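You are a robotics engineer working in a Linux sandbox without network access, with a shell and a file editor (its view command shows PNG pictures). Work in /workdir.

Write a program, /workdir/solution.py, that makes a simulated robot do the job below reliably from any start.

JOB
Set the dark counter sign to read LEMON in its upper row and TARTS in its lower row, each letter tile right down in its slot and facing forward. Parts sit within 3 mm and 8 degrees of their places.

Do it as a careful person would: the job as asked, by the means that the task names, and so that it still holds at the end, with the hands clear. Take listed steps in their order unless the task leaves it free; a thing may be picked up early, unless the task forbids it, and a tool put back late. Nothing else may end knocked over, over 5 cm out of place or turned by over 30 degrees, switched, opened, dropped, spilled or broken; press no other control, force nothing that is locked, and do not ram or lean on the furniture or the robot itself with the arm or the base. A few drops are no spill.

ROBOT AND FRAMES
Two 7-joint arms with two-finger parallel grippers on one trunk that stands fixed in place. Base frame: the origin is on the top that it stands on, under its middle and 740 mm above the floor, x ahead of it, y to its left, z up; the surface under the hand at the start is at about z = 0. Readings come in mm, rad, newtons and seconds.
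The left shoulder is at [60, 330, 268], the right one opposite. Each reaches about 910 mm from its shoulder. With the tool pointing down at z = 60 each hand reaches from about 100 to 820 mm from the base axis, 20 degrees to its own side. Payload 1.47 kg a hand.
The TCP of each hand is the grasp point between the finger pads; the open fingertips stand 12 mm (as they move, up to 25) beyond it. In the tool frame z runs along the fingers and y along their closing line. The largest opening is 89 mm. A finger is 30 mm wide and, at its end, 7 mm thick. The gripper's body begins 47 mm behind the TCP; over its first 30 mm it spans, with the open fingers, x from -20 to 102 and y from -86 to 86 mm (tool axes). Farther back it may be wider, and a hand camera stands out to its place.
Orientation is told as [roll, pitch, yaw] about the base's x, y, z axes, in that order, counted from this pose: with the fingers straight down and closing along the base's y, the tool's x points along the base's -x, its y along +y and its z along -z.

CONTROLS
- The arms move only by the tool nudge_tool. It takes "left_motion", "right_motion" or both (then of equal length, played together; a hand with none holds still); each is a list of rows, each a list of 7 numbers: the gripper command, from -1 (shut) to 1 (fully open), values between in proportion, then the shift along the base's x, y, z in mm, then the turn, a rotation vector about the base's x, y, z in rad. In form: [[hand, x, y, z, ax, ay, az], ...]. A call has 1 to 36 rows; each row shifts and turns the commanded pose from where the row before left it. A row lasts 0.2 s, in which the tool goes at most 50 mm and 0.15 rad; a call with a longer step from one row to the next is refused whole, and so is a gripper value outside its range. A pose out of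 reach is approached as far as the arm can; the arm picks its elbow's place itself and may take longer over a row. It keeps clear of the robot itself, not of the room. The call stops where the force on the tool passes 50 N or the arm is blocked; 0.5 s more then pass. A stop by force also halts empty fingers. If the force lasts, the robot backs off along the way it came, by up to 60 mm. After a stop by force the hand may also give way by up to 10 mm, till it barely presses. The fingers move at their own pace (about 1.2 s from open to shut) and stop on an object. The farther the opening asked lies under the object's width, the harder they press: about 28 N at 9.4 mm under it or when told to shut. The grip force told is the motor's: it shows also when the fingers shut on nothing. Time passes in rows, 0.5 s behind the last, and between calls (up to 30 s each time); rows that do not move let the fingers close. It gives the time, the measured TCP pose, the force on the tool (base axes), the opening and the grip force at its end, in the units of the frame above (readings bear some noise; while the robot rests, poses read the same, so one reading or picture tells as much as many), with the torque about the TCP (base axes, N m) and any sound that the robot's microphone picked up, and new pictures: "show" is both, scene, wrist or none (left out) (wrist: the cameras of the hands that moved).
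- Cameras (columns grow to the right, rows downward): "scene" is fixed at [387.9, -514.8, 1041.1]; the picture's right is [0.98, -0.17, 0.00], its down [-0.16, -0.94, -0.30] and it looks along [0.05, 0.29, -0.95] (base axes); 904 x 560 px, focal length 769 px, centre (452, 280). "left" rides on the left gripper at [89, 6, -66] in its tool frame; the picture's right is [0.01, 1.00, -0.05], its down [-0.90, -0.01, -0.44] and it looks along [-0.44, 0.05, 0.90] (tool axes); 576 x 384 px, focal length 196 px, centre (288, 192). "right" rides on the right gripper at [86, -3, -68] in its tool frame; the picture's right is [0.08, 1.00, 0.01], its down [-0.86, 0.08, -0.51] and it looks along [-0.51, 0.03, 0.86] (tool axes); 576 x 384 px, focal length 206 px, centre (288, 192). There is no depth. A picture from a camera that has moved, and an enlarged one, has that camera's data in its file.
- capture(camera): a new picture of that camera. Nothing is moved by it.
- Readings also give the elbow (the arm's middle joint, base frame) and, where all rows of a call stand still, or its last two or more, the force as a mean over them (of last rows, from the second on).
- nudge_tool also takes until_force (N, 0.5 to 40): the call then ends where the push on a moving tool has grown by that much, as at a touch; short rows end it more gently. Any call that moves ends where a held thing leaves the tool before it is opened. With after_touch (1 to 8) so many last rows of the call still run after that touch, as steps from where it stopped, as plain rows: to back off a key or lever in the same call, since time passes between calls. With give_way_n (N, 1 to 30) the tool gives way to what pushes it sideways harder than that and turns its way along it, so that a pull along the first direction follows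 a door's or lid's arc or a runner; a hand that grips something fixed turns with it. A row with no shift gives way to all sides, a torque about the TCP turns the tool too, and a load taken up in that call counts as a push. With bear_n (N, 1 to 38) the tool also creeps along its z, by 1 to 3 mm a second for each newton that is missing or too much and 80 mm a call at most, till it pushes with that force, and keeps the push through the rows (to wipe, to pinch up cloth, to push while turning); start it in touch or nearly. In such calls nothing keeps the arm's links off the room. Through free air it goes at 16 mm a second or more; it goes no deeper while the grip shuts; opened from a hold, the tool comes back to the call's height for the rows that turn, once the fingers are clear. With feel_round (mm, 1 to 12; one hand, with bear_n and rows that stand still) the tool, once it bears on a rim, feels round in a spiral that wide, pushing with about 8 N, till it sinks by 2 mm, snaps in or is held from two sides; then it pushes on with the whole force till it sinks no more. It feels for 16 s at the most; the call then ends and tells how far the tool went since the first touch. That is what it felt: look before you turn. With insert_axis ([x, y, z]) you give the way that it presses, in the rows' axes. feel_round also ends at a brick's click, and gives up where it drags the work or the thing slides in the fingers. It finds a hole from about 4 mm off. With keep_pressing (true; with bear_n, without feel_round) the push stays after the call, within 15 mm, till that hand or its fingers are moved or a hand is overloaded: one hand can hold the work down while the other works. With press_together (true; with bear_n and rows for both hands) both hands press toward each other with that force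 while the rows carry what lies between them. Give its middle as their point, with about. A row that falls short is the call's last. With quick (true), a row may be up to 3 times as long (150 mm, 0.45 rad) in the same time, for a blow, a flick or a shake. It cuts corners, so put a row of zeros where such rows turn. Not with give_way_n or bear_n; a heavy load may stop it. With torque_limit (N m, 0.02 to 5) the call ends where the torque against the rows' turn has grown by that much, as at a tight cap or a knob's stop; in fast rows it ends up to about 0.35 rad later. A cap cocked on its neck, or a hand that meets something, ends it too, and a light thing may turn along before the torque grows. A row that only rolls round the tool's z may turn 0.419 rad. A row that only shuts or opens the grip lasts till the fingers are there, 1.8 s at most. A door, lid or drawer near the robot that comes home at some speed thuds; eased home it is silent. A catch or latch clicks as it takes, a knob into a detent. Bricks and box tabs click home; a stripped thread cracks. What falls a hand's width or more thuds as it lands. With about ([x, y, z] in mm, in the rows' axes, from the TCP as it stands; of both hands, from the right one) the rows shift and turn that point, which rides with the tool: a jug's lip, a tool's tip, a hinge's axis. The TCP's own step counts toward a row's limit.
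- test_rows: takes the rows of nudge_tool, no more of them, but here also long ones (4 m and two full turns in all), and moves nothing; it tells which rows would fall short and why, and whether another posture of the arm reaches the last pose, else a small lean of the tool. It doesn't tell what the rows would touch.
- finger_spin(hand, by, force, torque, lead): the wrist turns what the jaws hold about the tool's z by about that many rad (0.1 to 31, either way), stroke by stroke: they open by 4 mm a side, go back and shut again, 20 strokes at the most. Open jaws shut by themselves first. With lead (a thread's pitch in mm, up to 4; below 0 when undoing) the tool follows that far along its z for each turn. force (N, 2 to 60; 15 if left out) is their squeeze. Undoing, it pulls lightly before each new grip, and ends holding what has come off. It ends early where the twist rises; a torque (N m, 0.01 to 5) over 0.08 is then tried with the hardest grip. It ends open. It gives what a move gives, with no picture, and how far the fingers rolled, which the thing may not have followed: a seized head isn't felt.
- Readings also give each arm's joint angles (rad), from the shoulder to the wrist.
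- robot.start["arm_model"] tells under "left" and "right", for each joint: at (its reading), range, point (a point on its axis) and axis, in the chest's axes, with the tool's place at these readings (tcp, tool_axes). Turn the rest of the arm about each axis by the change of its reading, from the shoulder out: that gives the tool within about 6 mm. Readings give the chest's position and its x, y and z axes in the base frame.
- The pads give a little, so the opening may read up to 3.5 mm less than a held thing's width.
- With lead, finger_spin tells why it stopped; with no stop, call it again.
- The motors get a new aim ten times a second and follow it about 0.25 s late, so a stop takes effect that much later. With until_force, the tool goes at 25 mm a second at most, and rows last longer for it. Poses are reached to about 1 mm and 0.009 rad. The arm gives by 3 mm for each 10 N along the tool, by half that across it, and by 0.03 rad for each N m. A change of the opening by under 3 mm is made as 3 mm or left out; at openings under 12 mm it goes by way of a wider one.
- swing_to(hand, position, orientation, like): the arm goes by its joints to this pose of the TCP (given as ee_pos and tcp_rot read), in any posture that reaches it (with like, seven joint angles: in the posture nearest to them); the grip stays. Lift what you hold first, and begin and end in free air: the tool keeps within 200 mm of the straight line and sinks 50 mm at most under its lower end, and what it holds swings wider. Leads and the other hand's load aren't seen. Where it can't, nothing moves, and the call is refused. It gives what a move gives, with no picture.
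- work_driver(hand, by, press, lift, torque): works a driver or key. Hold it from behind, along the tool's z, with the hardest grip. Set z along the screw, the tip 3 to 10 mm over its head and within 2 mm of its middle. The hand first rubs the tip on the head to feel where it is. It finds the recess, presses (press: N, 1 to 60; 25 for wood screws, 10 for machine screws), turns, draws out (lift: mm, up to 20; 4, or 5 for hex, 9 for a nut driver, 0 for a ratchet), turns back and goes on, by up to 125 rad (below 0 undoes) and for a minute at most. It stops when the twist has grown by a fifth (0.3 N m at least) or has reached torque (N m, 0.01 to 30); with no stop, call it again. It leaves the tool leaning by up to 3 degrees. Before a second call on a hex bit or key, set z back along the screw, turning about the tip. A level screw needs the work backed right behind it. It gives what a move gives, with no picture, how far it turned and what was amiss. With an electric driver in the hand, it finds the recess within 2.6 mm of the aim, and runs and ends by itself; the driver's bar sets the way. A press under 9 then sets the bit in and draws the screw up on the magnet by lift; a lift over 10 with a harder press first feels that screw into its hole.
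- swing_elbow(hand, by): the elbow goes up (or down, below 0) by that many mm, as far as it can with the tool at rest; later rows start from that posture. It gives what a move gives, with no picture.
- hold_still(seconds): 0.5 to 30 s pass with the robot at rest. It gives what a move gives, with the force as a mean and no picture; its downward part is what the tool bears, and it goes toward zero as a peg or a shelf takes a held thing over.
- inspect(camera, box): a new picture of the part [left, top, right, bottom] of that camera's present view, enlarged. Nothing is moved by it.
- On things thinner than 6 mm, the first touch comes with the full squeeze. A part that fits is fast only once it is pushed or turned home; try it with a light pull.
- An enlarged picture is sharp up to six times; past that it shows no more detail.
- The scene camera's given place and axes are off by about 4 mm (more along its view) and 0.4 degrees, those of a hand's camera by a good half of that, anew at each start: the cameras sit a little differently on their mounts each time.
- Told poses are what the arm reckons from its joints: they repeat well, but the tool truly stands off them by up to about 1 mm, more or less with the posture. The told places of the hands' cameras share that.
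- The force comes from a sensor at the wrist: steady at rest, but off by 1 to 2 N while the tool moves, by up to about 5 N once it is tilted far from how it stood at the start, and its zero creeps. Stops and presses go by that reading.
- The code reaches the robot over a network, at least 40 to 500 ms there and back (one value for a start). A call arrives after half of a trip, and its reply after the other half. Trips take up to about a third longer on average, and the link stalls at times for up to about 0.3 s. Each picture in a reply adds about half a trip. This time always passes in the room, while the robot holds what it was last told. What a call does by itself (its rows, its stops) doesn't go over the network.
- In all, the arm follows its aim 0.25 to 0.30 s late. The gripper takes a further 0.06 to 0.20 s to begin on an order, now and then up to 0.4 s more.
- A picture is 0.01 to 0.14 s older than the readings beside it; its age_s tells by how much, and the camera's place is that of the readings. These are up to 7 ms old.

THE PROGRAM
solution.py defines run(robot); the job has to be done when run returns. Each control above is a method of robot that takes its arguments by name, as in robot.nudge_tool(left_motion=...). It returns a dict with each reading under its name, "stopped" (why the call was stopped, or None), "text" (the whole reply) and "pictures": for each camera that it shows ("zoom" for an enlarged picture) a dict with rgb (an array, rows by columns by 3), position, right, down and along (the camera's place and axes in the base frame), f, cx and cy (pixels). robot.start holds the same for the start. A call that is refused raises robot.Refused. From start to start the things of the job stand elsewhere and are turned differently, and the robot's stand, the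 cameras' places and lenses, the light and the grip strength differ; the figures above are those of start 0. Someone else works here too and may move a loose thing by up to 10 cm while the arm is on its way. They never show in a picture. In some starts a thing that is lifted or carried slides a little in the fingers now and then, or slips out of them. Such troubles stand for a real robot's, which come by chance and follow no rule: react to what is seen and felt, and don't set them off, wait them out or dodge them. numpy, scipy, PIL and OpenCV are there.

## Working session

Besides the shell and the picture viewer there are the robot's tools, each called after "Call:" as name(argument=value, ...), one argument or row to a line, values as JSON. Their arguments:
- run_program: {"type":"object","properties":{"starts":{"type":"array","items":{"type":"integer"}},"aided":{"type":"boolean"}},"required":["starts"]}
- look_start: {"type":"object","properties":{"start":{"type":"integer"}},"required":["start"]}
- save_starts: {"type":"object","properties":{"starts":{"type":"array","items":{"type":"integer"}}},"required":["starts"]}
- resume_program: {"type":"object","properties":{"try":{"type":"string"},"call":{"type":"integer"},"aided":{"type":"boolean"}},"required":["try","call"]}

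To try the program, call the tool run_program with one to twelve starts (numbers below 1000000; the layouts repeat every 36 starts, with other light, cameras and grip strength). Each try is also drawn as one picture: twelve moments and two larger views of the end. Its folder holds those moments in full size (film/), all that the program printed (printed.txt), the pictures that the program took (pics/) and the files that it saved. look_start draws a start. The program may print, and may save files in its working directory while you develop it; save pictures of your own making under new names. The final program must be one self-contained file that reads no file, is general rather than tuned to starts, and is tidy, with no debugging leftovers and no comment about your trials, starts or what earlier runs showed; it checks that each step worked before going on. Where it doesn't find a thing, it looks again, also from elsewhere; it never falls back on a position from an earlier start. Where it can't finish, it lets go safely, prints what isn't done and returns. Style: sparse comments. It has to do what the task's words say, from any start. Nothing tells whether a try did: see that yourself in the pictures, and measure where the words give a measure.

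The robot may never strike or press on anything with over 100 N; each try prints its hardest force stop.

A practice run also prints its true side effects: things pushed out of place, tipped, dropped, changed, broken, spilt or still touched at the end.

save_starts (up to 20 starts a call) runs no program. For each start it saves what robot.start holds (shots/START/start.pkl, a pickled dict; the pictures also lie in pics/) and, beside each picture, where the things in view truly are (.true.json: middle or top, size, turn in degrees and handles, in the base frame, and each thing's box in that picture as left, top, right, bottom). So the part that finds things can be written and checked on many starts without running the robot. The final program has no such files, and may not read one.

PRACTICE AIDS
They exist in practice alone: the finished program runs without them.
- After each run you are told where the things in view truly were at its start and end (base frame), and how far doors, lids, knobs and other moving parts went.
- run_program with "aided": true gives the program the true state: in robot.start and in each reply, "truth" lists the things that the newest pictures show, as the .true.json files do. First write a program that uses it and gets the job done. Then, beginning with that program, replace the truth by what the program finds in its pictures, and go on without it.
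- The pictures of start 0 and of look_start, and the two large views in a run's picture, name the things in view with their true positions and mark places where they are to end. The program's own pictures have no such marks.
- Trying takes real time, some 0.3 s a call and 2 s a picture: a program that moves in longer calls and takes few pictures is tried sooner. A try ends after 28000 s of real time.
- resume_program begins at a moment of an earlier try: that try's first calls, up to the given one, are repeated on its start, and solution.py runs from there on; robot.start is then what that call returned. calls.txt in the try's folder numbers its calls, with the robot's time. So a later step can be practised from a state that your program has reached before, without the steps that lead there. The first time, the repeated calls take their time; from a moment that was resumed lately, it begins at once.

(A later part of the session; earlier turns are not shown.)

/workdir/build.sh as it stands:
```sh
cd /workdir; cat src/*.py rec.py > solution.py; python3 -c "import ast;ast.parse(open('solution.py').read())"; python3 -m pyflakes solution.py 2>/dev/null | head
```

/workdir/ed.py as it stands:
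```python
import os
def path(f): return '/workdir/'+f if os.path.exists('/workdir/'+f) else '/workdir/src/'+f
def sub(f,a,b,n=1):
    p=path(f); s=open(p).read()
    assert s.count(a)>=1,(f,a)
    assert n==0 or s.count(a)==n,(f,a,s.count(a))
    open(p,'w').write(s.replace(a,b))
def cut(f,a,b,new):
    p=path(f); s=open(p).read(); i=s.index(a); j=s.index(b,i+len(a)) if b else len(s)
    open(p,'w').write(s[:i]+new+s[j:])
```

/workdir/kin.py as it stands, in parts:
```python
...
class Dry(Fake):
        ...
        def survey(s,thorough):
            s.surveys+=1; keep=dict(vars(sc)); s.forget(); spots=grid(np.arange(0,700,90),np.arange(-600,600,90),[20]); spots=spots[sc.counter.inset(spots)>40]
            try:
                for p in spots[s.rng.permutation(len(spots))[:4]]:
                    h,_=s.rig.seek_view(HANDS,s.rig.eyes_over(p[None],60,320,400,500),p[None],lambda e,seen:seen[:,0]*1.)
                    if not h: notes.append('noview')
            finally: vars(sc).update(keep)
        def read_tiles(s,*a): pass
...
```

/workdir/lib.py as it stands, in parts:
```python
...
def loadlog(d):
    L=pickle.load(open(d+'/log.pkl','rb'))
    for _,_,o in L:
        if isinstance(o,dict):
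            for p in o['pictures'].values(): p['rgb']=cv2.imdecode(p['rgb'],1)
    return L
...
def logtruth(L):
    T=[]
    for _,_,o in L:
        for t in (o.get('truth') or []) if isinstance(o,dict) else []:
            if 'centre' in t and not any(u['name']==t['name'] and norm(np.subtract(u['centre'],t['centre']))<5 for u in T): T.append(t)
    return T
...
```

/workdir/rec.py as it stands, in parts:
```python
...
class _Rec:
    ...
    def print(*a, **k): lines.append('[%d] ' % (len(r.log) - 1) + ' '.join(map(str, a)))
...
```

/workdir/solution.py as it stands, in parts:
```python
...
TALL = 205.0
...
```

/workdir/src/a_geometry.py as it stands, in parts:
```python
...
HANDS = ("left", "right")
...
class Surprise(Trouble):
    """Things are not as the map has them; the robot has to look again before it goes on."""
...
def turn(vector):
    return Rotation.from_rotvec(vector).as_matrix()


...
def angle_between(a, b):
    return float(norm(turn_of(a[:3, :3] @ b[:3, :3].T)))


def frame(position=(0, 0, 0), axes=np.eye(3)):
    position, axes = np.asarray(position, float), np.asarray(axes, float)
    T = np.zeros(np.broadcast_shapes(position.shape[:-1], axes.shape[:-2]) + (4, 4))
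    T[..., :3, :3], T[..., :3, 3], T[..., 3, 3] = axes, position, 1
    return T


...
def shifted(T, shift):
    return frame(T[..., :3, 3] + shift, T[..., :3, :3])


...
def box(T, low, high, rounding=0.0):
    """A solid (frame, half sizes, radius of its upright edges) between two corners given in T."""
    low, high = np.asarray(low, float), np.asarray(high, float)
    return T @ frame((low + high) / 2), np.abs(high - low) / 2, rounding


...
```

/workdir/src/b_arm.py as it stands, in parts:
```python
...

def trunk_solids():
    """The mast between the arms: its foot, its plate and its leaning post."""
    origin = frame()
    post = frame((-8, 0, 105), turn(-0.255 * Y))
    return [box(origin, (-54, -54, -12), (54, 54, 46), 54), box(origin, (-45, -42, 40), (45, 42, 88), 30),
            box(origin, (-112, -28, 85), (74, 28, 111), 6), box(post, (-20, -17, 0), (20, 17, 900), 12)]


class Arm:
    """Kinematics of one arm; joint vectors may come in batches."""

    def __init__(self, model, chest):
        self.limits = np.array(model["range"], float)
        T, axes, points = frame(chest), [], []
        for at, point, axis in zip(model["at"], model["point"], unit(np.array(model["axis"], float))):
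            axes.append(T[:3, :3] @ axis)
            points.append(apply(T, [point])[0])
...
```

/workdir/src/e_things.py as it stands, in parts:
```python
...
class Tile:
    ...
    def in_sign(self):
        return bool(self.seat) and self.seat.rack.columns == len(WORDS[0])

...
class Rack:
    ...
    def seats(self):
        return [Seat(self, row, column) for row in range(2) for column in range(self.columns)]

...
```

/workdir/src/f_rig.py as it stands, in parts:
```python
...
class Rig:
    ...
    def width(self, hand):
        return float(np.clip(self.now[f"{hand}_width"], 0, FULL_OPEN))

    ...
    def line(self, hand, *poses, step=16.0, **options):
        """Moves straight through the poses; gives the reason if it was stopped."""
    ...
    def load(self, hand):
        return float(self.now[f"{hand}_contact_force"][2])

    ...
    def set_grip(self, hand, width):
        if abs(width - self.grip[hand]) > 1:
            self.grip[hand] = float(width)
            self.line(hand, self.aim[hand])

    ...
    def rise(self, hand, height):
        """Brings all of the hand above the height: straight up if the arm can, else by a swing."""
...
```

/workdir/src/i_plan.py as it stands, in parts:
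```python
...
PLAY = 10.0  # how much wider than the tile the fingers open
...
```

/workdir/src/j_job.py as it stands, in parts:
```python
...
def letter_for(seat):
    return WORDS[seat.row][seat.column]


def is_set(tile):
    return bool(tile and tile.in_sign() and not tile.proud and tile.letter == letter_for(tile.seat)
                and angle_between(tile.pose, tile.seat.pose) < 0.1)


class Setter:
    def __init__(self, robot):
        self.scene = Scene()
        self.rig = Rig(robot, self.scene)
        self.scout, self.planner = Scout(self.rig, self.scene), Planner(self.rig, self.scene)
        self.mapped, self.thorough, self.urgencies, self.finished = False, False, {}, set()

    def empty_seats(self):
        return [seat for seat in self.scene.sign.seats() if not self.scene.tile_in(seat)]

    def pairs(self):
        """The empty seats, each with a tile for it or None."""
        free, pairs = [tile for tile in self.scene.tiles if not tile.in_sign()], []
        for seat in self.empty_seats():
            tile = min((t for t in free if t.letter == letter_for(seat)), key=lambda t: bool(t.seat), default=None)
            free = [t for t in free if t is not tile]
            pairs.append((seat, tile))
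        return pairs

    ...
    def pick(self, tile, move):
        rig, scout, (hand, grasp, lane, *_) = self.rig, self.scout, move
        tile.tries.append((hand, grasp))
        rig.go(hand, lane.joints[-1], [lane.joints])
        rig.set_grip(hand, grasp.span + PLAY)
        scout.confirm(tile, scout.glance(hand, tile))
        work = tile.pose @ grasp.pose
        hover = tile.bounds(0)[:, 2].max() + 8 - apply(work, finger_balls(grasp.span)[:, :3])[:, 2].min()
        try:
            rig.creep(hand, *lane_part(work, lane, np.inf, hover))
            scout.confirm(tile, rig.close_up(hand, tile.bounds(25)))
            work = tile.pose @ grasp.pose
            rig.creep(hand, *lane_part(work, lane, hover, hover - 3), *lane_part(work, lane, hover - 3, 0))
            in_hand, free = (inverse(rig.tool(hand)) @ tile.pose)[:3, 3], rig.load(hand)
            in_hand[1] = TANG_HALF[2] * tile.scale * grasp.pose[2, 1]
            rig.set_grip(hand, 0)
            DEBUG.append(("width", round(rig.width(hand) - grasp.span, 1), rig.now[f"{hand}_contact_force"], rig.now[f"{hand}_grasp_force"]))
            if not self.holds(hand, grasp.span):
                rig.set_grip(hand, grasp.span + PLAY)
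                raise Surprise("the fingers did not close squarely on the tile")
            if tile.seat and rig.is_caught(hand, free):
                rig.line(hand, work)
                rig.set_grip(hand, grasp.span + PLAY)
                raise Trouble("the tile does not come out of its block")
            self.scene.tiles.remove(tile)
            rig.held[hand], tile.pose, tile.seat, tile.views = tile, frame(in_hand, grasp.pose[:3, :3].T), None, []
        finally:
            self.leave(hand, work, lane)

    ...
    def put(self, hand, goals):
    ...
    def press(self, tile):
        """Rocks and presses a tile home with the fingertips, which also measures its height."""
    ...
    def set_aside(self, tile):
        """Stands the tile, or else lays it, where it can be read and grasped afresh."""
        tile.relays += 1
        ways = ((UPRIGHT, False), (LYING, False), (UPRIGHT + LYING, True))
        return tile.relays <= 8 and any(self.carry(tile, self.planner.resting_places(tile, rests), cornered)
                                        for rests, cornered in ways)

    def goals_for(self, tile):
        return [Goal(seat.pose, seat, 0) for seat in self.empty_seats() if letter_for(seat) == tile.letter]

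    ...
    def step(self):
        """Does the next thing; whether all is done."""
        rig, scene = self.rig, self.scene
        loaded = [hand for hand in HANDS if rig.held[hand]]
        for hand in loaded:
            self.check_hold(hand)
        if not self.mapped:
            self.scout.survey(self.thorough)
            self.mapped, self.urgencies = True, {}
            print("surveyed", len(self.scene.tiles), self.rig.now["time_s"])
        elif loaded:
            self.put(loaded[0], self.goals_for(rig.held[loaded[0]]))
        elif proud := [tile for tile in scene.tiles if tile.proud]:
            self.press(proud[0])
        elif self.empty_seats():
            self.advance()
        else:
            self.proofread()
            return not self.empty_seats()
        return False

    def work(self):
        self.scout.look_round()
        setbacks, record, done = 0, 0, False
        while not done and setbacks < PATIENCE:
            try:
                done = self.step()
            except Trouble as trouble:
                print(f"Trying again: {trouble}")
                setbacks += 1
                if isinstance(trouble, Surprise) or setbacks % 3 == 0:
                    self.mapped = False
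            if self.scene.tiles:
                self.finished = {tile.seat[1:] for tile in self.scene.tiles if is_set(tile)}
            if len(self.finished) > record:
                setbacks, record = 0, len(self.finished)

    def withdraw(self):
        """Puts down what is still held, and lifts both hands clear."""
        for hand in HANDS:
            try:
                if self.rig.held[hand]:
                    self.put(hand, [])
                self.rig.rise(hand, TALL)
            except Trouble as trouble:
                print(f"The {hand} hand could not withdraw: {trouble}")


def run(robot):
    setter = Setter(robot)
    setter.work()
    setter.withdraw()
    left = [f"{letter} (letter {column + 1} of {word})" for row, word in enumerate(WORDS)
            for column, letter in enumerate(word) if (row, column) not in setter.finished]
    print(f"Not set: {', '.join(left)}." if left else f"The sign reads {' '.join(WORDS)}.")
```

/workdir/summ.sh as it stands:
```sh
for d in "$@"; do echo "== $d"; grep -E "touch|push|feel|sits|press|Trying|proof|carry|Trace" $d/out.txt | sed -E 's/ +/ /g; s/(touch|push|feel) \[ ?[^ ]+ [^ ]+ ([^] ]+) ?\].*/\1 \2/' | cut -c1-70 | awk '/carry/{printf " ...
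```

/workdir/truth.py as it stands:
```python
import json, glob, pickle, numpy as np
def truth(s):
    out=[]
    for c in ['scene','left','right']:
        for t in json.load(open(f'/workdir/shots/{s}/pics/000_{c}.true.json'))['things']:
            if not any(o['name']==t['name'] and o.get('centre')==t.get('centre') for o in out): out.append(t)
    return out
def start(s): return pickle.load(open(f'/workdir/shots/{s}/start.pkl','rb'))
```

```bash
cd /workdir && export OMP_NUM_THREADS=1 OPENBLAS_NUM_THREADS=1 && cat > /tmp/e.py <<'E'
from ed import *
cut('b_arm.py','def trunk_solids','class Arm','''def trunk_solids():
    """The mast between the arms: its foot, its plate, its head and room for its leaning post."""
    origin = frame()
    posts = [box(frame((-8, 0, 105), turn(-lean * Y)), (-20, -17, 0), (20, 17, 640), 12) for lean in (0.21, 0.255)]
    return [box(origin, (-54, -54, -12), (54, 54, 46), 54), box(origin, (-45, -42, 40), (45, 42, 88), 30),
            box(origin, (-112, -28, 85), (74, 28, 111), 6), box(origin, (-185, -55, 715), (-55, 55, 880)), *posts]


''')
f='j_job.py'
cut(f,'def is_set','class Setter','''def is_right(tile):
    return tile.letter == letter_for(tile.seat) and angle_between(tile.pose, tile.seat.pose) < 0.1


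''')
sub(f,'''        elif proud := [tile for tile in scene.tiles if tile.proud]:
            self.press(proud[0])
''','''        elif doubtful := [tile for tile in scene.tiles if tile.in_sign() and not is_right(tile)]:
            self.correct(doubtful[0])
        elif proud := [tile for tile in scene.tiles if tile.in_sign() and tile.proud]:
            self.press(proud[0])
''')
sub(f,'''            return not self.empty_seats()
''','''            return len(self.set_seats()) == len(scene.sign.seats())
''')
sub(f,'''{tile.seat[1:] for tile in self.scene.tiles if is_set(tile)}''','self.set_seats()')
sub(f,'''    def pairs(self):''','''    def set_seats(self):
        return {tile.seat[1:] for tile in self.scene.tiles if tile.in_sign() and is_right(tile) and not tile.proud}

    def pairs(self):''')
sub(f,'''    def goals_for(''','''    def correct(self, tile):
        """Reads a tile in the sign that may not belong there, and takes it out if it does not."""
        tile.letter, tile.looks = None, 0
        self.scout.read_tiles(lambda: False, [tile])
        if tile in self.scene.tiles and tile.in_sign() and not is_right(tile) and not self.set_aside(tile):
            raise Surprise("a wrong tile stands in the sign")

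    def goals_for(''')
sub(f,'the tile does not come out of its block','the tile does not come out of its slot')
cut(f,'    def withdraw(','def run(','''    def let_go(self, hand):
        """Puts the held tile on a free place, or failing that on whatever lies below it."""
        rig = self.rig
        try:
            if not self.mapped:
                self.scout.survey(False)
            self.put(hand, [])
        except Trouble:
            if rig.held[hand]:
                above = rig.aim[hand]
                rig.line(hand, shifted(above, (self.scene.level - above[2, 3]) * Z), step=3.0, until_force=4.0)
                rig.set_grip(hand, rig.width(hand) + PLAY)
                rig.held[hand] = None
                rig.line(hand, above)

    def withdraw(self):
        for hand in HANDS:
            try:
                if self.rig.held[hand]:
                    self.let_go(hand)
                self.rig.rise(hand, TALL)
            except Trouble as trouble:
                print(f"The {hand} hand could not withdraw: {trouble}")


''')
E
PYTHONPATH=. python3 /tmp/e.py; sh build.sh; cat kin.py | head -80
```

```text
# kinematic dry run of the whole job on a recorded scene
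from lib import *
import lib,sys,time,re,copy,os
def load(d):
    if os.path.exists(d+'/states.pkl'):
        i=int(re.search(r'\[(\d+)\] (carry)',open(d+'/out.txt').read())[1]); SS=pickle.load(open(d+'/states.pkl','rb')); st,sc,rig,v=at(d,max(k for k in SS if k<=i)); L=st.L
    else: sc,rig,V,L,S=full(d); sc.find_clutter(); sc.views=[]
    T=[t for t in logtruth(L) if 'tile' in t['name']]
    for t in sc.tiles:
        if not t.letter and T: t.letter=min(T,key=lambda u:norm(t.pose[:3,3]-u['centre']))['name'][7].upper()
    start={k:v for k,v in L[0][2].items() if k!='truth'}; now={k:v for k,v in rig.now.items() if k not in('truth','pictures')}
    return dict(start=start,now=now,tiles=[(t.pose,t.letter,t.seat and (sc.racks().index(t.seat.rack),*t.seat[1:])) for t in sc.tiles],racks=[r.pose for r in sc.racks()],card=sc.card and (sc.card.pose,sc.card.scale),clutter=sc.clutter,level=sc.level,scale=sc.scale,counter=vars(sc.counter))
class Dry(Fake):
    def __init__(s,S):
        s.start=S['start']; s.now=dict(S['now']); s.arms={h:Arm(s.start['arm_model'][h],s.start['chest position']) for h in HANDS}; s.n=0; s.rig=None
    def set(s,h,q):
        T=s.arms[h].pose(q); s.now={**s.now,'stopped':None,h+'_joint angles':list(q),h+'_ee_pos':T[:3,3],h+'_tcp_rot':Rotation.from_matrix(T[:3,:3]@TOOL_DOWN).as_euler('xyz')}; return s.now
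    def swing_to(s,hand,like,**k): s.n+=1; return s.set(hand,np.array(like))
    def nudge_tool(s,**k):
        h='left' if 'left_motion' in k else 'right'; q=np.array(s.now[h+'_joint angles']); T=s.arms[h].pose(q)
        for r in k[h+'_motion']:
            T=frame(T[:3,3]+r[1:4],turn(r[4:])@T[:3,:3]); q=s.arms[h].follow(T,q)[0][0]
        s.now[h+'_width']=max(89*(r[0]+1)/2,13); return s.set(h,q)
def make(S,seed=0):
    r=Dry(S); st=Setter.__new__(Setter); sc=Scene(); sc.counter=Counter.__new__(Counter); vars(sc.counter).update(S['counter'])
    _s,_c=lib.Scene,lib.Scout
    class FS(Scout):
        def __init__(s,rig,scene): s.rig,s.scene=rig,scene; s.rng=np.random.default_rng(seed); s.surveys=0
        def look_round(s): pass
        def survey(s,thorough):
            s.surveys+=1; keep=dict(vars(sc)); s.forget(); spots=grid(np.arange(0,700,90),np.arange(-600,600,90),[20]); spots=spots[sc.counter.inset(spots)>40]
            try:
                for p in spots[s.rng.permutation(len(spots))[:4]]:
                    h,_=s.rig.seek_view(HANDS,s.rig.eyes_over(p[None],60,320,400,500),p[None],lambda e,seen:seen[:,0]*1.)
                    if not h: notes.append('noview')
            finally: vars(sc).update(keep)
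        def read_tiles(s,*a): pass
        def glance(s,*a): pass
        def confirm(s,*a): pass
        def confirm_rack(s,*a): pass
        def see_grip(s,h): return s.rig.held[h].pose
        def sits_home(s,*a): return s.rng.random()<.4
    lib.Scene,lib.Scout=(lambda:sc),FS; st.__init__(r); lib.Scene,lib.Scout=_s,_c
    rig=st.rig; rig.now=r.now; rig.aim={h:rig.tool(h) for h in HANDS}; rig.close_up=lambda *a:None; st.holds=lambda *a:True; st.mapped=True; rig.random=np.random.default_rng(seed)
    def bear(h,place,force): rig.line(h,frame(place+(2 if rig.held[h] else 4)*Z,rig.aim[h][:3,:3]))
    rig.bear=bear
    sc.level,sc.scale,sc.measured,sc.clutter=S['level'],S['scale'],True,S['clutter']
    sc.sign,*sc.blocks=[Rack(sc.scale,4 if k else 5) for k in range(len(S['racks']))]
    for k,p in zip(sc.racks(),S['racks']): k.pose=p
    if S['card']: sc.card=Card(); sc.card.pose,sc.card.scale=S['card']
    for P,l,seat in S['tiles']:
        t=Tile(P,sc.scale,seat and Seat(sc.racks()[seat[0]],*seat[1:])); t.letter=l; sc.tiles.append(t)
    return st,sc,rig,r
notes=[]
def say(*a):
    if a[0]=='carry': notes.append('%s%s%.1f'%(a[1],a[3][0],a[4])+('' if a[6][2]>cur.level+38 else '>%d,%d'%tuple(a[6][:2])))
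    elif a[0]!='surveyed': notes.append('!'+str(a[0]).replace('Trying again: ','')[:34])
lib.print=say
def run1(name,seed=0,edit=None):
    global cur
    S=pickle.load(open('kin/%s.pkl'%name,'rb')); st,sc,rig,r=make(S,seed); cur=sc; notes.clear(); t=time.process_time()
    if edit: edit(st)
    st.work(); st.withdraw()
    print(name,'OK' if len(st.finished)==10 else 'FAIL',r.n,'sw %.0fs'%(time.process_time()-t),' '.join(k+('x%d'%n if (n:=len(list(g)))>1 else '') for k,g in itertools.groupby(notes))[:330],flush=True)
    return st
if __name__=='__main__':
    if sys.argv[1]=='add':
        for d in sys.argv[2:]: pickle.dump(load(d),open('kin/%s.pkl'%d.split('start')[1],'wb'))
    else:
        for a in sys.argv[1:]: run1(*a.split(':')[:1],int((a+':0').split(':')[1]))
```

Call:
run_program(
  starts=[3,7,8,10,11,20],
  aided=true,
)

```text
start 3: the program ran to its end; ended at 805 s after 449 calls; force stops 0; side effects: none; picture: runs/024_start3/film.png
truly, at the start (base frame, mm): counter sign middle [352.0, -95.0, 21.0], turned -157.0 degrees; letter t tile middle [486.0, -273.0, 65.0], turned -62.0 degrees; letter a tile middle [450.0, 228.0, 65.0], turned -23.0 degrees; letter r tile middle [530.0, -353.0, 65.0], turned 118.0 degrees; letter t tile middle [406.0, -332.0, 22.0], turned 32.0 degrees; letter s tile middle [289.0, -277.0, 22.0], turned 155.0 degrees; letter l tile middle [240.0, 245.0, 22.0], turned -165.0 degrees; letter e tile middle [505.0, -420.0, 35.0], turned -61.0 degrees; letter m tile middle [387.0, 197.0, 35.0], turned 157.0 degrees; letter o tile middle [366.0, 264.0, 65.0], turned -24.0 degrees; letter n tile middle [435.0, 106.0, 22.0], turned 1.0 degrees; letter c tile middle [408.0, 246.0, 65.0], turned -23.0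 degrees; letter h tile middle [493.0, 210.0, 65.0], turned -23.0 degrees; letter block middle [418.0, 210.0, 21.0], turned -23.0 degrees; letter p tile middle [508.0, -313.0, 65.0], turned -62.0 degrees; lid middle [602.0, 399.0, 150.0], turned -62.0 degrees
truly, at the end (base frame, mm): counter sign middle [353.0, -94.0, 21.0], turned -157.0 degrees; letter t tile middle [301.0, -89.0, 35.0], turned -157.0 degrees; letter a tile middle [386.0, -53.0, 35.0], turned -157.0 degrees; letter r tile middle [343.0, -71.0, 35.0], turned -157.0 degrees; letter t tile middle [428.0, -35.0, 35.0], turned -157.0 degrees; letter s tile middle [258.0, -107.0, 35.0], turned -157.0 degrees; letter l tile middle [449.0, -85.0, 65.0], turned -157.0 degrees; letter e tile middle [406.0, -103.0, 65.0], turned -156.0 degrees; letter m tile middle [364.0, -121.0, 65.0], turned -157.0 degrees; letter o tile middle [322.0, -139.0, 65.0], turned -157.0 degrees; letter n tile middle [280.0, -157.0, 65.0], turned -157.0 degrees; letter block middle [418.0, 210.0, 21.0], turned -23.0 degrees; letter p tile middle [508.0, -313.0, 65.0], turned -62.0 degrees; letter block middle [494.0, -347.0, 21.0], turned -62.0 degrees
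[57] surveyed 14 100.5
[449] The sign reads LEMON TARTS.
[449] calls 450 pics 125 real 792 cpu 90 MB 385

start 7: the program ran to its end; ended at 2927 s after 1542 calls; force stops 0; side effects: none; picture: runs/024_start7/film.png
truly, at the start (base frame, mm): counter sign middle [322.0, -113.0, 20.0], turned 15.0 degrees; letter t tile middle [461.0, -447.0, 21.0], turned -91.0 degrees; letter a tile middle [491.0, -319.0, 33.0], turned 158.0 degrees; letter r tile middle [145.0, 84.0, 61.0], turned 123.0 degrees; letter t tile middle [77.0, 91.0, 33.0], turned -57.0 degrees; letter s tile middle [95.0, 157.0, 61.0], turned 123.0 degrees; letter l tile middle [553.0, -290.0, 61.0], turned 158.0 degrees; letter e tile middle [451.0, -301.0, 33.0], turned 158.0 degrees; letter m tile middle [52.0, 127.0, 33.0], turned -55.0 degrees; letter o tile middle [472.0, -254.0, 61.0], turned 156.0 degrees; letter n tile middle [163.0, -29.0, 21.0], turned 156.0 degrees; letter p tile middle [512.0, -272.0, 61.0], turned -24.0 degrees; letter u tile middle [593.0, -307.0, 61.0], turned -24.0 degrees; letter block middle [521.0, -306.0, 20.0], turned -24.0 degrees; letter h tile middle [170.0, 47.0, 61.0], turned -55.0 degrees; letter c tile middle [120.0, 120.0, 61.0], turned -55.0 degrees
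truly, at the end (base frame, mm): counter sign middle [325.0, -111.0, 20.0], turned 15.0 degrees; letter t tile middle [246.0, -157.0, 33.0], turned 15.0 degrees; letter a tile middle [288.0, -145.0, 33.0], turned 15.0 degrees; letter r tile middle [331.0, -134.0, 33.0], turned 15.0 degrees; letter t tile middle [374.0, -123.0, 33.0], turned 15.0 degrees; letter s tile middle [416.0, -111.0, 33.0], turned 15.0 degrees; letter l tile middle [553.0, -290.0, 61.0], turned 158.0 degrees; letter e tile middle [451.0, -301.0, 33.0], turned 158.0 degrees; letter m tile middle [317.0, -82.0, 62.0], turned 15.0 degrees; letter o tile middle [472.0, -254.0, 61.0], turned 156.0 degrees; letter n tile middle [403.0, -61.0, 61.0], turned 14.0 degrees; letter p tile middle [512.0, -272.0, 61.0], turned -24.0 degrees; letter h tile middle [170.0, 47.0, 61.0], turned -55.0 degrees; sign card middle [677.0, -34.0, 93.0], turned -63.0 degrees; letter block middle [521.0, -306.0, 20.0], turned -24.0 degrees; letter u tile middle [593.0, -307.0, 61.0], turned -24.0 degrees
2067.8
[1136] Trying again: a tile does not stand at its height in the sign
[1170] surveyed 14 2176.0
[1185] Trying again: a tile does not stand at its height in the sign
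[1242] surveyed 14 2305.6
[1260] Trying again: a tile does not stand at its height in the sign
[1290] surveyed 14 2406.5
[1305] Trying again: a tile does not stand at its height in the sign
[1348] surveyed 15 2525.3
[1368] Trying again: a tile does not stand at its height in the sign
[1406] surveyed 14 2645.6
[1421] Trying again: a tile does not stand at its height in the sign
[1451] surveyed 18 2742.4
[1471] Trying again: a tile does not stand at its height in the sign
[1525] surveyed 14 2879.8
[1541] Trying again: a tile does not stand at its height in the sign
[1542] Not set: L (letter 1 of LEMON), E (letter 2 of LEMON), O (letter 4 of LEMON), N (letter 5 of LEMON).
[1542] calls 1543 pics 475 real 2752 cpu 679 MB 676

start 8: the program ran to its end; ended at 1709 s after 840 calls; force stops 0; side effects: none; picture: runs/024_start8/film.png
truly, at the start (base frame, mm): counter sign middle [298.0, -118.0, 23.0], turned 46.0 degrees; letter t tile middle [524.0, -302.0, 24.0], turned 164.0 degrees; letter a tile middle [551.0, -188.0, 66.0], turned 147.0 degrees; letter r tile middle [141.0, 148.0, 66.0], turned 140.0 degrees; letter t tile middle [423.0, -362.0, 24.0], turned -178.0 degrees; letter s tile middle [383.0, -215.0, 24.0], turned 70.0 degrees; letter l tile middle [64.0, 83.0, 24.0], turned -81.0 degrees; letter e tile middle [213.0, 20.0, 36.0], turned 141.0 degrees; letter m tile middle [474.0, -138.0, 66.0], turned -33.0 degrees; letter o tile middle [142.0, 78.0, 36.0], turned -40.0 degrees; letter n tile middle [211.0, 90.0, 66.0], turned 141.0 degrees; letter h tile middle [247.0, 61.0, 66.0], turned -39.0 degrees; letter c tile middle [176.0, 119.0, 66.0], turned -39.0 degrees; letter p tile middle [512.0, -163.0, 66.0], turned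 -33.0 degrees; letter u tile middle [589.0, -213.0, 66.0], turned -33.0 degrees; letter block middle [175.0, 83.0, 23.0], turned -39.0 degrees
truly, at the end (base frame, mm): counter sign middle [299.0, -120.0, 23.0], turned 45.0 degrees; letter t tile middle [349.0, -104.0, 36.0], turned 45.0 degrees; letter a tile middle [284.0, -169.0, 36.0], turned 45.0 degrees; letter r tile middle [316.0, -136.0, 36.0], turned 45.0 degrees; letter t tile middle [252.0, -202.0, 36.0], turned 45.0 degrees; letter s tile middle [381.0, -72.0, 36.0], turned 46.0 degrees; letter l tile middle [214.0, -164.0, 66.0], turned 45.0 degrees; letter e tile middle [246.0, -132.0, 66.0], turned 45.0 degrees; letter m tile middle [278.0, -99.0, 66.0], turned 45.0 degrees; letter o tile middle [311.0, -67.0, 66.0], turned 45.0 degrees; letter n tile middle [342.0, -34.0, 66.0], turned 46.0 degrees; letter p tile middle [512.0, -163.0, 66.0], turned -33.0 degrees; letter u tile middle [589.0, -212.0, 66.0], turned -33.0 degrees; letter block middle [516.0, -199.0, 23.0], turned -33.0 degrees; sign card middle [643.0, -8.0, 96.0], turned -40.0 degrees; lid middle [274.0, 482.0, 157.0], turned -12.0 degrees
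 74
[702] rival [252. 657.  -3.] 0.26 0.6 74
[703] rival [559. 321.   0.] 0.64 0.6 74
[707] rival [ 962. -130.    9.] 0.33 0 60
[709] rival [ 958. -129.   10.] 0.29 0 68
[715] rival [924. -85.   1.] 0.41 0.55 66
[724] Trying again: a tile is not seen where it should be
[781] surveyed 22 1593.4
[784] rival [566. 324. -14.] 0.29 0 58
[785] rival [651. 210.  13.] 0.16 0 63
[786] rival [430. 456.  13.] 0.38 0 74
[787] rival [530. 362.  -5.] 0.31 0 71
[788] rival [677. 181.  13.] 0.38 0.29 60
[789] rival [478. 420.  -7.] 0.26 0 76
[791] rival [564. 325. -12.] 0.2 0.2 49
[792] rival [654. 206.  13.] 0.32 0 63
[793] rival [430. 456.  13.] 0.34 0.34 74
[794] rival [531. 362.  -4.] 0.3 0 76
[795] rival [677. 181.  13.] 0.39 0.03 49
[796] rival [478. 420.  -5.] 0.16 0 76
[799] rival [ 935. -106.   -0.] 0.28 0.39 74
[840] The sign reads LEMON TARTS.
[840] calls 841 pics 277 real 2017 cpu 707 MB 563

start 10: the program ran to its end; ended at 991 s after 569 calls; force stops 0; side effects: none; picture: runs/024_start10/film.png
truly, at the start (base frame, mm): counter sign middle [321.0, -118.0, 17.0], turned 66.0 degrees; letter t tile middle [439.0, -321.0, 18.0], turned -130.0 degrees; letter a tile middle [139.0, 85.0, 30.0], turned -46.0 degrees; letter r tile middle [540.0, -194.0, 59.0], turned 88.0 degrees; letter t tile middle [392.0, -361.0, 18.0], turned -46.0 degrees; letter s tile middle [339.0, -344.0, 18.0], turned -134.0 degrees; letter l tile middle [17.0, 184.0, 18.0], turned -165.0 degrees; letter e tile middle [537.0, -282.0, 59.0], turned 88.0 degrees; letter m tile middle [145.0, 153.0, 59.0], turned -46.0 degrees; letter o tile middle [207.0, 89.0, 59.0], turned 135.0 degrees; letter n tile middle [134.0, -13.0, 18.0], turned -69.0 degrees; letter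 p tile middle [539.0, -238.0, 59.0], turned -92.0 degrees; letter u tile middle [536.0, -326.0, 59.0], turned -92.0 degrees; letter h tile middle [238.0, 58.0, 59.0], turned -46.0 degrees; letter block middle [510.0, -259.0, 17.0], turned -92.0 degrees; letter c tile middle [176.0, 121.0, 59.0], turned -46.0 degrees
truly, at the end (base frame, mm): counter sign middle [319.0, -120.0, 17.0], turned 66.0 degrees; letter t tile middle [305.0, -210.0, 30.0], turned 66.0 degrees; letter a tile middle [322.0, -170.0, 30.0], turned 66.0 degrees; letter r tile middle [341.0, -130.0, 30.0], turned 66.0 degrees; letter t tile middle [359.0, -89.0, 30.0], turned 66.0 degrees; letter s tile middle [377.0, -49.0, 30.0], turned 66.0 degrees; letter l tile middle [257.0, -189.0, 59.0], turned 67.0 degrees; letter e tile middle [275.0, -149.0, 59.0], turned 66.0 degrees; letter m tile middle [293.0, -109.0, 59.0], turned 65.0 degrees; letter o tile middle [311.0, -68.0, 59.0], turned 66.0 degrees; letter n tile middle [330.0, -28.0, 59.0], turned 66.0 degrees; letter h tile middle [238.0, 58.0, 59.0], turned -46.0 degrees; letter p tile middle [538.0, -238.0, 59.0], turned -92.0 degrees; letter u tile middle [535.0, -326.0, 59.0], turned -92.0 degrees; letter c tile middle [176.0, 121.0, 59.0], turned -46.0 degrees; letter block middle [510.0, -259.0, 17.0], turned -92.0 degrees
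[89] surveyed 14 137.8
[569] The sign reads LEMON TARTS.
[569] calls 570 pics 142 real 984 cpu 127 MB 450

start 11: the program ran to its end; ended at 2658 s after 1317 calls; force stops 0; side effects: none; picture: runs/024_start11/film.png
truly, at the start (base frame, mm): counter sign middle [361.0, -19.0, 18.0], turned 157.0 degrees; letter t tile middle [525.0, -393.0, 19.0], turned 134.0 degrees; letter a tile middle [63.0, 177.0, 59.0], turned 156.0 degrees; letter r tile middle [571.0, -222.0, 59.0], turned 131.0 degrees; letter t tile middle [515.0, -155.0, 59.0], turned 130.0 degrees; letter s tile middle [416.0, -282.0, 19.0], turned 102.0 degrees; letter l tile middle [42.0, 131.0, 31.0], turned 156.0 degrees; letter e tile middle [143.0, 142.0, 59.0], turned 156.0 degrees; letter m tile middle [82.0, 113.0, 31.0], turned -23.0 degrees; letter o tile middle [504.0, -222.0, 31.0], turned -49.0 degrees; letter n tile middle [174.0, -53.0, 19.0], turned 145.0 degrees; letter p tile middle [543.0, -188.0, 59.0], turned -49.0 degrees; letter block middle [536.0, -223.0, 18.0], turned -49.0 degrees; letter h tile middle [183.0, 124.0, 59.0], turned -24.0 degrees; letter u tile middle [600.0, -255.0, 59.0], turned -49.0 degrees; sign card middle [675.0, -80.0, 84.0], turned -41.0 degrees
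truly, at the end (base frame, mm): counter sign middle [365.0, -21.0, 18.0], turned 157.0 degrees; letter t tile middle [455.0, -33.0, 31.0], turned 157.0 degrees; letter a tile middle [415.0, -16.0, 31.0], turned 157.0 degrees; letter r tile middle [375.0, 1.0, 31.0], turned 157.0 degrees; letter t tile middle [334.0, 17.0, 31.0], turned 157.0 degrees; letter s tile middle [294.0, 35.0, 31.0], turned 157.0 degrees; letter l tile middle [434.0, -80.0, 59.0], turned 157.0 degrees; letter e tile middle [394.0, -63.0, 59.0], turned 157.0 degrees; letter m tile middle [275.0, -155.0, -1.0], turned -180.0 degrees; letter o tile middle [314.0, -29.0, 59.0], turned 156.0 degrees; letter n tile middle [274.0, -12.0, 59.0], turned 157.0 degrees; letter c tile middle [103.0, 159.0, 59.0], turned -24.0 degrees; letter h tile middle [183.0, 124.0, 59.0], turned -24.0 degrees; letter block middle [112.0, 125.0, 18.0], turned -24.0 degrees; lid middle [56.0, 502.0, 147.0], turned -69.0 degrees
ying again: no tile is found for M
[967] surveyed 14 1926.3
[967] Trying again: no tile is found for M
[1031] surveyed 15 2057.9
[1033] rival [ 61. 528.  70.] 0.62 0.61 66
[1033] Trying again: no tile is found for M
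[1098] surveyed 16 2226.7
[1100] rival [353. -45.  64.] 0.4 0 53
[1102] rival [356. -46.  65.] 0.3 0 63
[1104] rival [ 517. -152.   64.] 0.48 0 63
[1106] rival [ 516. -156.   64.] 0.54 0 63
[1108] rival [ 517. -157.   65.] 0.54 0 63
[1110] rival [ 514. -154.   64.] 0.35 0 37
[1110] Trying again: no tile is found for M
[1169] surveyed 14 2355.4
[1169] Trying again: no tile is found for M
[1233] surveyed 15 2488.5
[1241] rival [357. -47.  65.] 0.48 0 63
[1253] Trying again: the fingers did not close squarely on the tile
[1317] surveyed 14 2657.4
[1317] Trying again: no tile is found for M
[1317] Not set: M (letter 3 of LEMON).
[1317] calls 1318 pics 426 real 2564 cpu 654 MB 585

start 20: the program ran to its end; ended at 2769 s after 1319 calls; force stops 0; side effects: none; picture: runs/024_start20/film.png
truly, at the start (base frame, mm): counter sign middle [259.0, -187.0, 24.0], turned -42.0 degrees; letter t tile middle [121.0, -545.0, 25.0], turned 58.0 degrees; letter a tile middle [169.0, 55.0, 36.0], turned -85.0 degrees; letter r tile middle [216.0, 102.0, 64.0], turned -85.0 degrees; letter t tile middle [154.0, -474.0, 25.0], turned 134.0 degrees; letter s tile middle [89.0, -412.0, 25.0], turned -26.0 degrees; letter l tile middle [111.0, 186.0, 25.0], turned -172.0 degrees; letter e tile middle [257.0, -410.0, 64.0], turned 103.0 degrees; letter m tile middle [276.0, -494.0, 64.0], turned 103.0 degrees; letter o tile middle [222.0, 16.0, 64.0], turned 95.0 degrees; letter n tile middle [176.0, -31.0, 36.0], turned 95.0 degrees; letter u tile middle [285.0, -536.0, 64.0], turned -77.0 degrees; letter h tile middle [226.0, -27.0, 64.0], turned -85.0 degrees; letter block middle [244.0, -479.0, 24.0], turned -77.0 degrees; letter c tile middle [219.0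, 59.0, 64.0], turned -85.0 degrees; letter p tile middle [266.0, -452.0, 64.0], turned -77.0 degrees
truly, at the end (base frame, mm): counter sign middle [260.0, -193.0, 24.0], turned -42.0 degrees; letter t tile middle [181.0, -153.0, 36.0], turned -42.0 degrees; letter a tile middle [212.0, -181.0, 36.0], turned -42.0 degrees; letter r tile middle [245.0, -210.0, 36.0], turned -42.0 degrees; letter t tile middle [277.0, -239.0, 37.0], turned -42.0 degrees; letter s tile middle [89.0, -412.0, 25.0], turned -26.0 degrees; letter l tile middle [215.0, -115.0, 64.0], turned -42.0 degrees; letter e tile middle [246.0, -144.0, 65.0], turned -42.0 degrees; letter m tile middle [279.0, -172.0, 64.0], turned -42.0 degrees; letter o tile middle [311.0, -200.0, 65.0], turned -42.0 degrees; letter n tile middle [343.0, -229.0, 65.0], turned -42.0 degrees; letter p tile middle [266.0, -452.0, 64.0], turned -77.0 degrees; letter u tile middle [285.0, -535.0, 64.0], turned -77.0 degrees; sign card middle [509.0, -457.0, 97.0], turned -76.0 degrees; letter block middle [244.0, -478.0, 24.0], turned -77.0 degrees; letter h tile middle [226.0, -26.0, 64.0], turned -85.0 degrees
0.84 73
[1191] rival [ 217. -118.   76.] 0.35 0.35 46
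[1193] rival [214. 102.  68.] 0.28 0 53
[1195] rival [226.  13.  66.] 0.41 0 54
[1198] rival [ 481. -308.   27.] 0.08 0.24 72
[1199] rival [ 428. -340.    1.] 0.48 0.53 44
[1200] rival [ 471. -345.   53.] 0.38 0.23 58
[1202] rival [ 274. -499.   67.] 0.4 0 53
[1205] rival [ 507. -316.    1.] 0.16 0.16 70
[1206] rival [ 422. -340.    1.] 0.36 0.43 76
[1207] rival [ 471. -345.   54.] 0.4 0.39 58
[1211] rival [218. 102.  67.] 0.28 0 53
[1212] rival [224.  16.  67.] 0.43 0 63
[1212] Trying again: no tile is found for LENS
[1217] surveyed 13 2462.1
[1219] rival [ 214. -114.   67.] 0.54 0.62 50
[1221] rival [ 221. -100.   81.] 0.18 0 49
[1282] Trying again: no tile is found for LS
[1290] surveyed 14 2652.7
[1318] Trying again: no free way for the arm
[1319] Not set: S (letter 5 of TARTS).
[1319] calls 1320 pics 424 real 3075 cpu 1074 MB 577
```

```bash
cd /workdir && sh summ.sh runs/024_start7 | cut -c1-420; grep -n "carry N" -A32 runs/024_start7/out.txt | cut -c1-110 | head -60
```

```text
== runs/024_start7

[106]T touch 7.7 push -0.5 sits 3.65 0.8 1.1
[147]T touch 8.4 push 0.1 sits 3.71 1.5 0.6
[184]S touch 7.2 push -1.3 sits 3.59 1.0 1.7
[221]M touch 8.6 push 5.2 press -3.2 ! a tile does not stand at its height in the sign press -2.9 ! a tile does not stand at its height in the sign press -3.6 ! a tile does not stand at its height in the sign press -3.3 ! a tile does not stand at its height in the sign press -3.3 ! a tile does not stand at its height in the sign press -2.9 ! a tile does not stand at its height in the sign press -2.6 ! a tile does not
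[878]R touch 6.4 push -2. sits 3.01 -0.5 -1.7
[908]A touch 8.6 push 0.7 sits 3.61 0.5 1.1
[947]N touch 7.5 push 6.4 feel 2.3 press -3.3 ! a tile does not stand at its height in the sign press -3.3 ! a tile does not stand at its height in the sign press -3.2 ! a tile does not stand at its height in the sign press -3.7 ! a tile does not stand at its height in the sign press -3.9 ! a tile does not stand at its height in the sign press -3.9 ! a tile does not stand at its height in the sign press -2.8 ! a tile
243:[947] carry N [162. -29.  30.] right 0.6 [ 0.  0. -1.] [396. -65.  69.] 1743.7
244-[949]    tile 1.0 45 [ 1.5 -0.8  0. ] 0.2
245-[951]    tile 0.96 47 [ 1.3 -0.6  0. ] 0.9
246-[953]    width 0.2 [-0.5, 0.3, 0.8] 28.4
247-[956]    grip 3.89 [-1.3  0.   2.3] 1.0
248-[958]    grip 3.97 [-1.   0.   0.6] 0.0
249-[959]    rack 0.88 231 [ 2.2  0.7 -0.8] 0.0
250-[961]    grip 3.76 [-0.6  0.   0.1] 0.2
251-[962]    rack 0.93 124 [-0.4  0.2 -0.9] 0.2
252-[964]    touch [-0.3  0.2  7.5] [-0.5, 0.3, 1.0] 1781.6
253-[965]    bear [0.  0.1 9.5] [-2.1, -1.2, 5.3]
254-[966]    bear [0.2 0.4 9.5] [-4.9, -2.7, 12.0]
255-[967]    bear [0.6 0.4 9.1] [-5.3, -1.8, 14.2]
256-[968]    bear [0.6 0.4 8.6] [-5.0, -2.4, 17.4]
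257-[969]    bear [0.5 0.4 8.4] [-5.1, -2.3, 17.2]
258-[970]    push [0.2 0.6 6.4]
259-[971]    feel [1.6 3.3 2.3] False
260-[972]    bear [0.6 0.4 4.2] [-6.4, -1.7, 12.3]
261-[973]    bear [0.6 0.4 4.2] [-6.3, -1.5, 16.0]
262-[974]    bear [0.7 0.4 4. ] [-7.9, -2.5, 20.0]
263-[975]    bear [0.5 0.3 3.8] [-5.6, -2.0, 19.1]
264-[985]    rack 0.91 230 [ 3.1  1.3 -0.3] 0.2
265-[989]    bear [ 0.1 -0.7  4.1] [-1.2, -0.7, 4.0]
266-[990]    bear [ 0.3 -1.   4.1] [-1.6, 0.4, 7.9]
267-[991]    bear [ 0.4 -1.3  4.3] [-1.7, -0.1, 12.8]
268-[992]    bear [ 0.4 -1.5  4.2] [-1.9, -0.9, 16.0]
269-[993]    bear [-0.1 -0.3  2.5] [-1.5, 0.2, 17.5]
270-[994]    bear [-0.2 -0.2  0.9] [-1.8, 0.5, 18.1]
271-[995]    bear [-0.1 -0.4  0.8] [-2.2, 2.1, 23.2]
272-[996]    bear [-0.  -0.4  0.8] [-3.8, 3.3, 26.6]
273-[997]    bear [ 0.1 -0.7  0.7] [-5.0, 5.6, 33.0]
274-[998]    bear [ 0.1 -0.6  0.7] [-4.1, 2.7, 32.0]
275-[998]    press -3.3
```

```bash
cd /workdir && export OMP_NUM_THREADS=1 OPENBLAS_NUM_THREADS=1 && cat > t_cal.py <<'E'
exec(open('lib.py').read())
import sys,re
for d in sys.argv[1:]:
    try: SS=pickle.load(open(d+'/states.pkl','rb')); L=pickle.load(open(d+'/log.pkl','rb'))
    except FileNotFoundError: continue
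    t=[t for t in logtruth(L[:100]) if t['name']=='counter sign'][0]; S=SS[max(SS)]
    m=re.findall(r'\[(\d+)\] calibrated (\[.*?\]) \[(.*?)\]',open(d+'/out.txt').read())
    print(d[5:],m[-1][0],re.sub(' +',' ',m[-1][1]),'xy',(np.float64(m[-1][2].split())-t['centre'])[:2].round(1),'lev %.1f'%(S['level']-t['centre'][2]+27.5*t['size'][0]/242),'len %.1f'%(S['scale']*242-t['size'][0]),*[e[:3].round(1) for e in S['errors'].values()])
E
python3 t_cal.py runs/02[1-4]*
```

```text
021_start0 99 [0.92 1. 1. 1. 0.99 0.99 0.94 1. 0.97 0.94 1. 1. ] xy [1.1 0.4] lev 0.2 len -0.1 [ 2.  -2.1 -2.1] [ 1.5  0.8 -3.4]
021_start1 55 [0.98 0.99 1. 1. 0.99 0.99 0.97 1. 1. 0.94 1. 1. ] xy [0.6 0.2] lev 0.4 len -0.7 [ 1.2 -2.5  0.9] [-0.4  2.6 -5. ]
021_start2 101 [1. 0.91 0.92 0.9 0.97 1. 1. 1. 1. 0.92 1. 1. ] xy [-0.5  0.1] lev 0.3 len -0.4 [ 0.8 -1.6 -6. ] [-2.1  3.1 -0.4]
021_start29 98 [0.99 0.95 0.93 0.93 1. 0.93 1. 1. 1. 1. 1. 1. ] xy [0.2 0.4] lev -0.3 len -0.6 [-2.4 -0.5 -0.9] [ 3.7  0.6 -1.8]
022_start15 88 [0.99 0.9 0.99 0.99 0.94 1. 0.94 1. 1. 1. 1. 1. ] xy [-0.4  0.8] lev 2.1 len -0.7 [ 0.3 -0.5 -0.1] [-2.9  2.8  5. ]
022_start17 82 [0.98 0.99 0.92 1. 0.98 1. 1. 1. 1. 1. 1. 1. ] xy [-0.3 -0.5] lev 0.3 len -0.3 [-0.8  0.1 -3.5] [-0.1  1.5 -3.1]
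022_start18 64 [0.96 0.98 1. 0.99 0.98 0.96 0.97 1. 1. 1. 1. 1. ] xy [-0.8  0.4] lev 0.5 len -0.1 [-1.6 -1.8  0.2] [ 1.3  1.8 -1.1]
022_start21 98 [1. 1. 0.98 0.95 1. 1. 0.94 1. 1. 0.97 1. 1. ] xy [ 0.8 -0.9] lev -0.2 len 0.5 [1.  0.9 1.4] [ 0.1  0.8 -4.4]
022_start5 104 [0.93 0.97 1. 0.99 0.97 0.96 0.92 1. 1. 0.97 1. 1. ] xy [ 0.4 -0.5] lev 0.5 len 0.1 [-1.6  2.7 -4.1] [ 1.8  1.5 -2.2]
022_start9 69 [0.92 0.99 1. 0.99 0.97 0.97 1. 1. 1. 1. 1. 1. ] xy [-0.6 -0.6] lev -0.1 len 0.2 [ 2.2 -3.1  5.4] [0.7 2.2 4.4]
023_start17 72 [1. 0.97 0.99 0.96 1. 0.9 0.94 1. 1. 0.94 1. 1. ] xy [-0.2 -0.4] lev 0.4 len -0.5 [-0.6 -0.1 -3.4] [ 0.   1.5 -3.1]
023_start18 60 [0.94 0.99 1. 0.99 0.97 0.99 1. 1. 1. 1. 1. 1. ] xy [-0.5  0.6] lev 0.2 len 0.1 [-1.6 -1.8  0.3] [ 1.2  1.9 -1.1]
023_start4 72 [0.99 0.96 1. 1. 0.96 1. 1. 1. 0.97 0.97 1. 1. ] xy [ 0.1 -0.2] lev 0.2 len 0.2 [ 1.8 -0.2 -4.8] [ 0.4 -0.9 -2.3]
023_start6 100 [0.98 1. 0.99 1. 0.96 1. 1. 1. 1. 1. 1. 1. ] xy [ 0.2 -0.2] lev 0.0 len -0.5 [ 0.8 -0.1 -4. ] [1.3 1.3 0.4]
023_start9 66 [0.9 1. 1. 1. 0.97 0.99 1. 1. 1. 0.97 1. 1. ] xy [-0.8 -0.9] lev 0.8 len -0.5 [ 2.3 -3.1  5.4] [0.8 2.3 4.3]
024_start10 89 [0.95 1. 1. 0.99 0.95 0.99 0.97 1. 1. 1. 1. 1. ] xy [0.7 0.6] lev 0.8 len -0.8 [-1.4 -2.3  4.3] [ 1.8 -0.2 -2.8]
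024_start11 68 [0.98 0.94 0.99 0.99 1. 1. 1. 1. 1. 0.94 1. 1. ] xy [0.1 0.5] lev 0.3 len -0.6 [0.3 1.  1.5] [ 0.   0.8 -5.4]
024_start20 70 [0.97 0.98 0.93 0.77 0.94 0.89 0.97 1. 1. 0.97 1. 1. ] xy [ 0.7 -1.6] lev -3.8 len 2.5 [ 1.7 -1.2 -0.3] [-0.4 -0.6 -1.9]
024_start3 57 [0.94 0.96 1. 1. 0.99 1. 0.94 1. 1. 1. 1. 1. ] xy [1.2 0.6] lev -0.1 len -0.0 [0.6 0.8 2. ] [ 0.4  0.6 -0.6]
024_start7 77 [0.94 1. 0.64 0.45 0.98 0.99 1. 1. 1. 0.97 0.97 1. ] xy [-1.4  1.5] lev 4.6 len -3.5 [-1.5 -0.6 -4.3] [ 0.6  1.7 -3.9]
024_start8 79 [0.99 0.98 1. 0.99 0.95 0.99 0.94 1. 1. 0.97 1. 1. ] xy [0.8 0.2] lev -0.2 len -0.9 [ 1.1 -0.9  1. ] [-2.2  3.3 -4. ]
```

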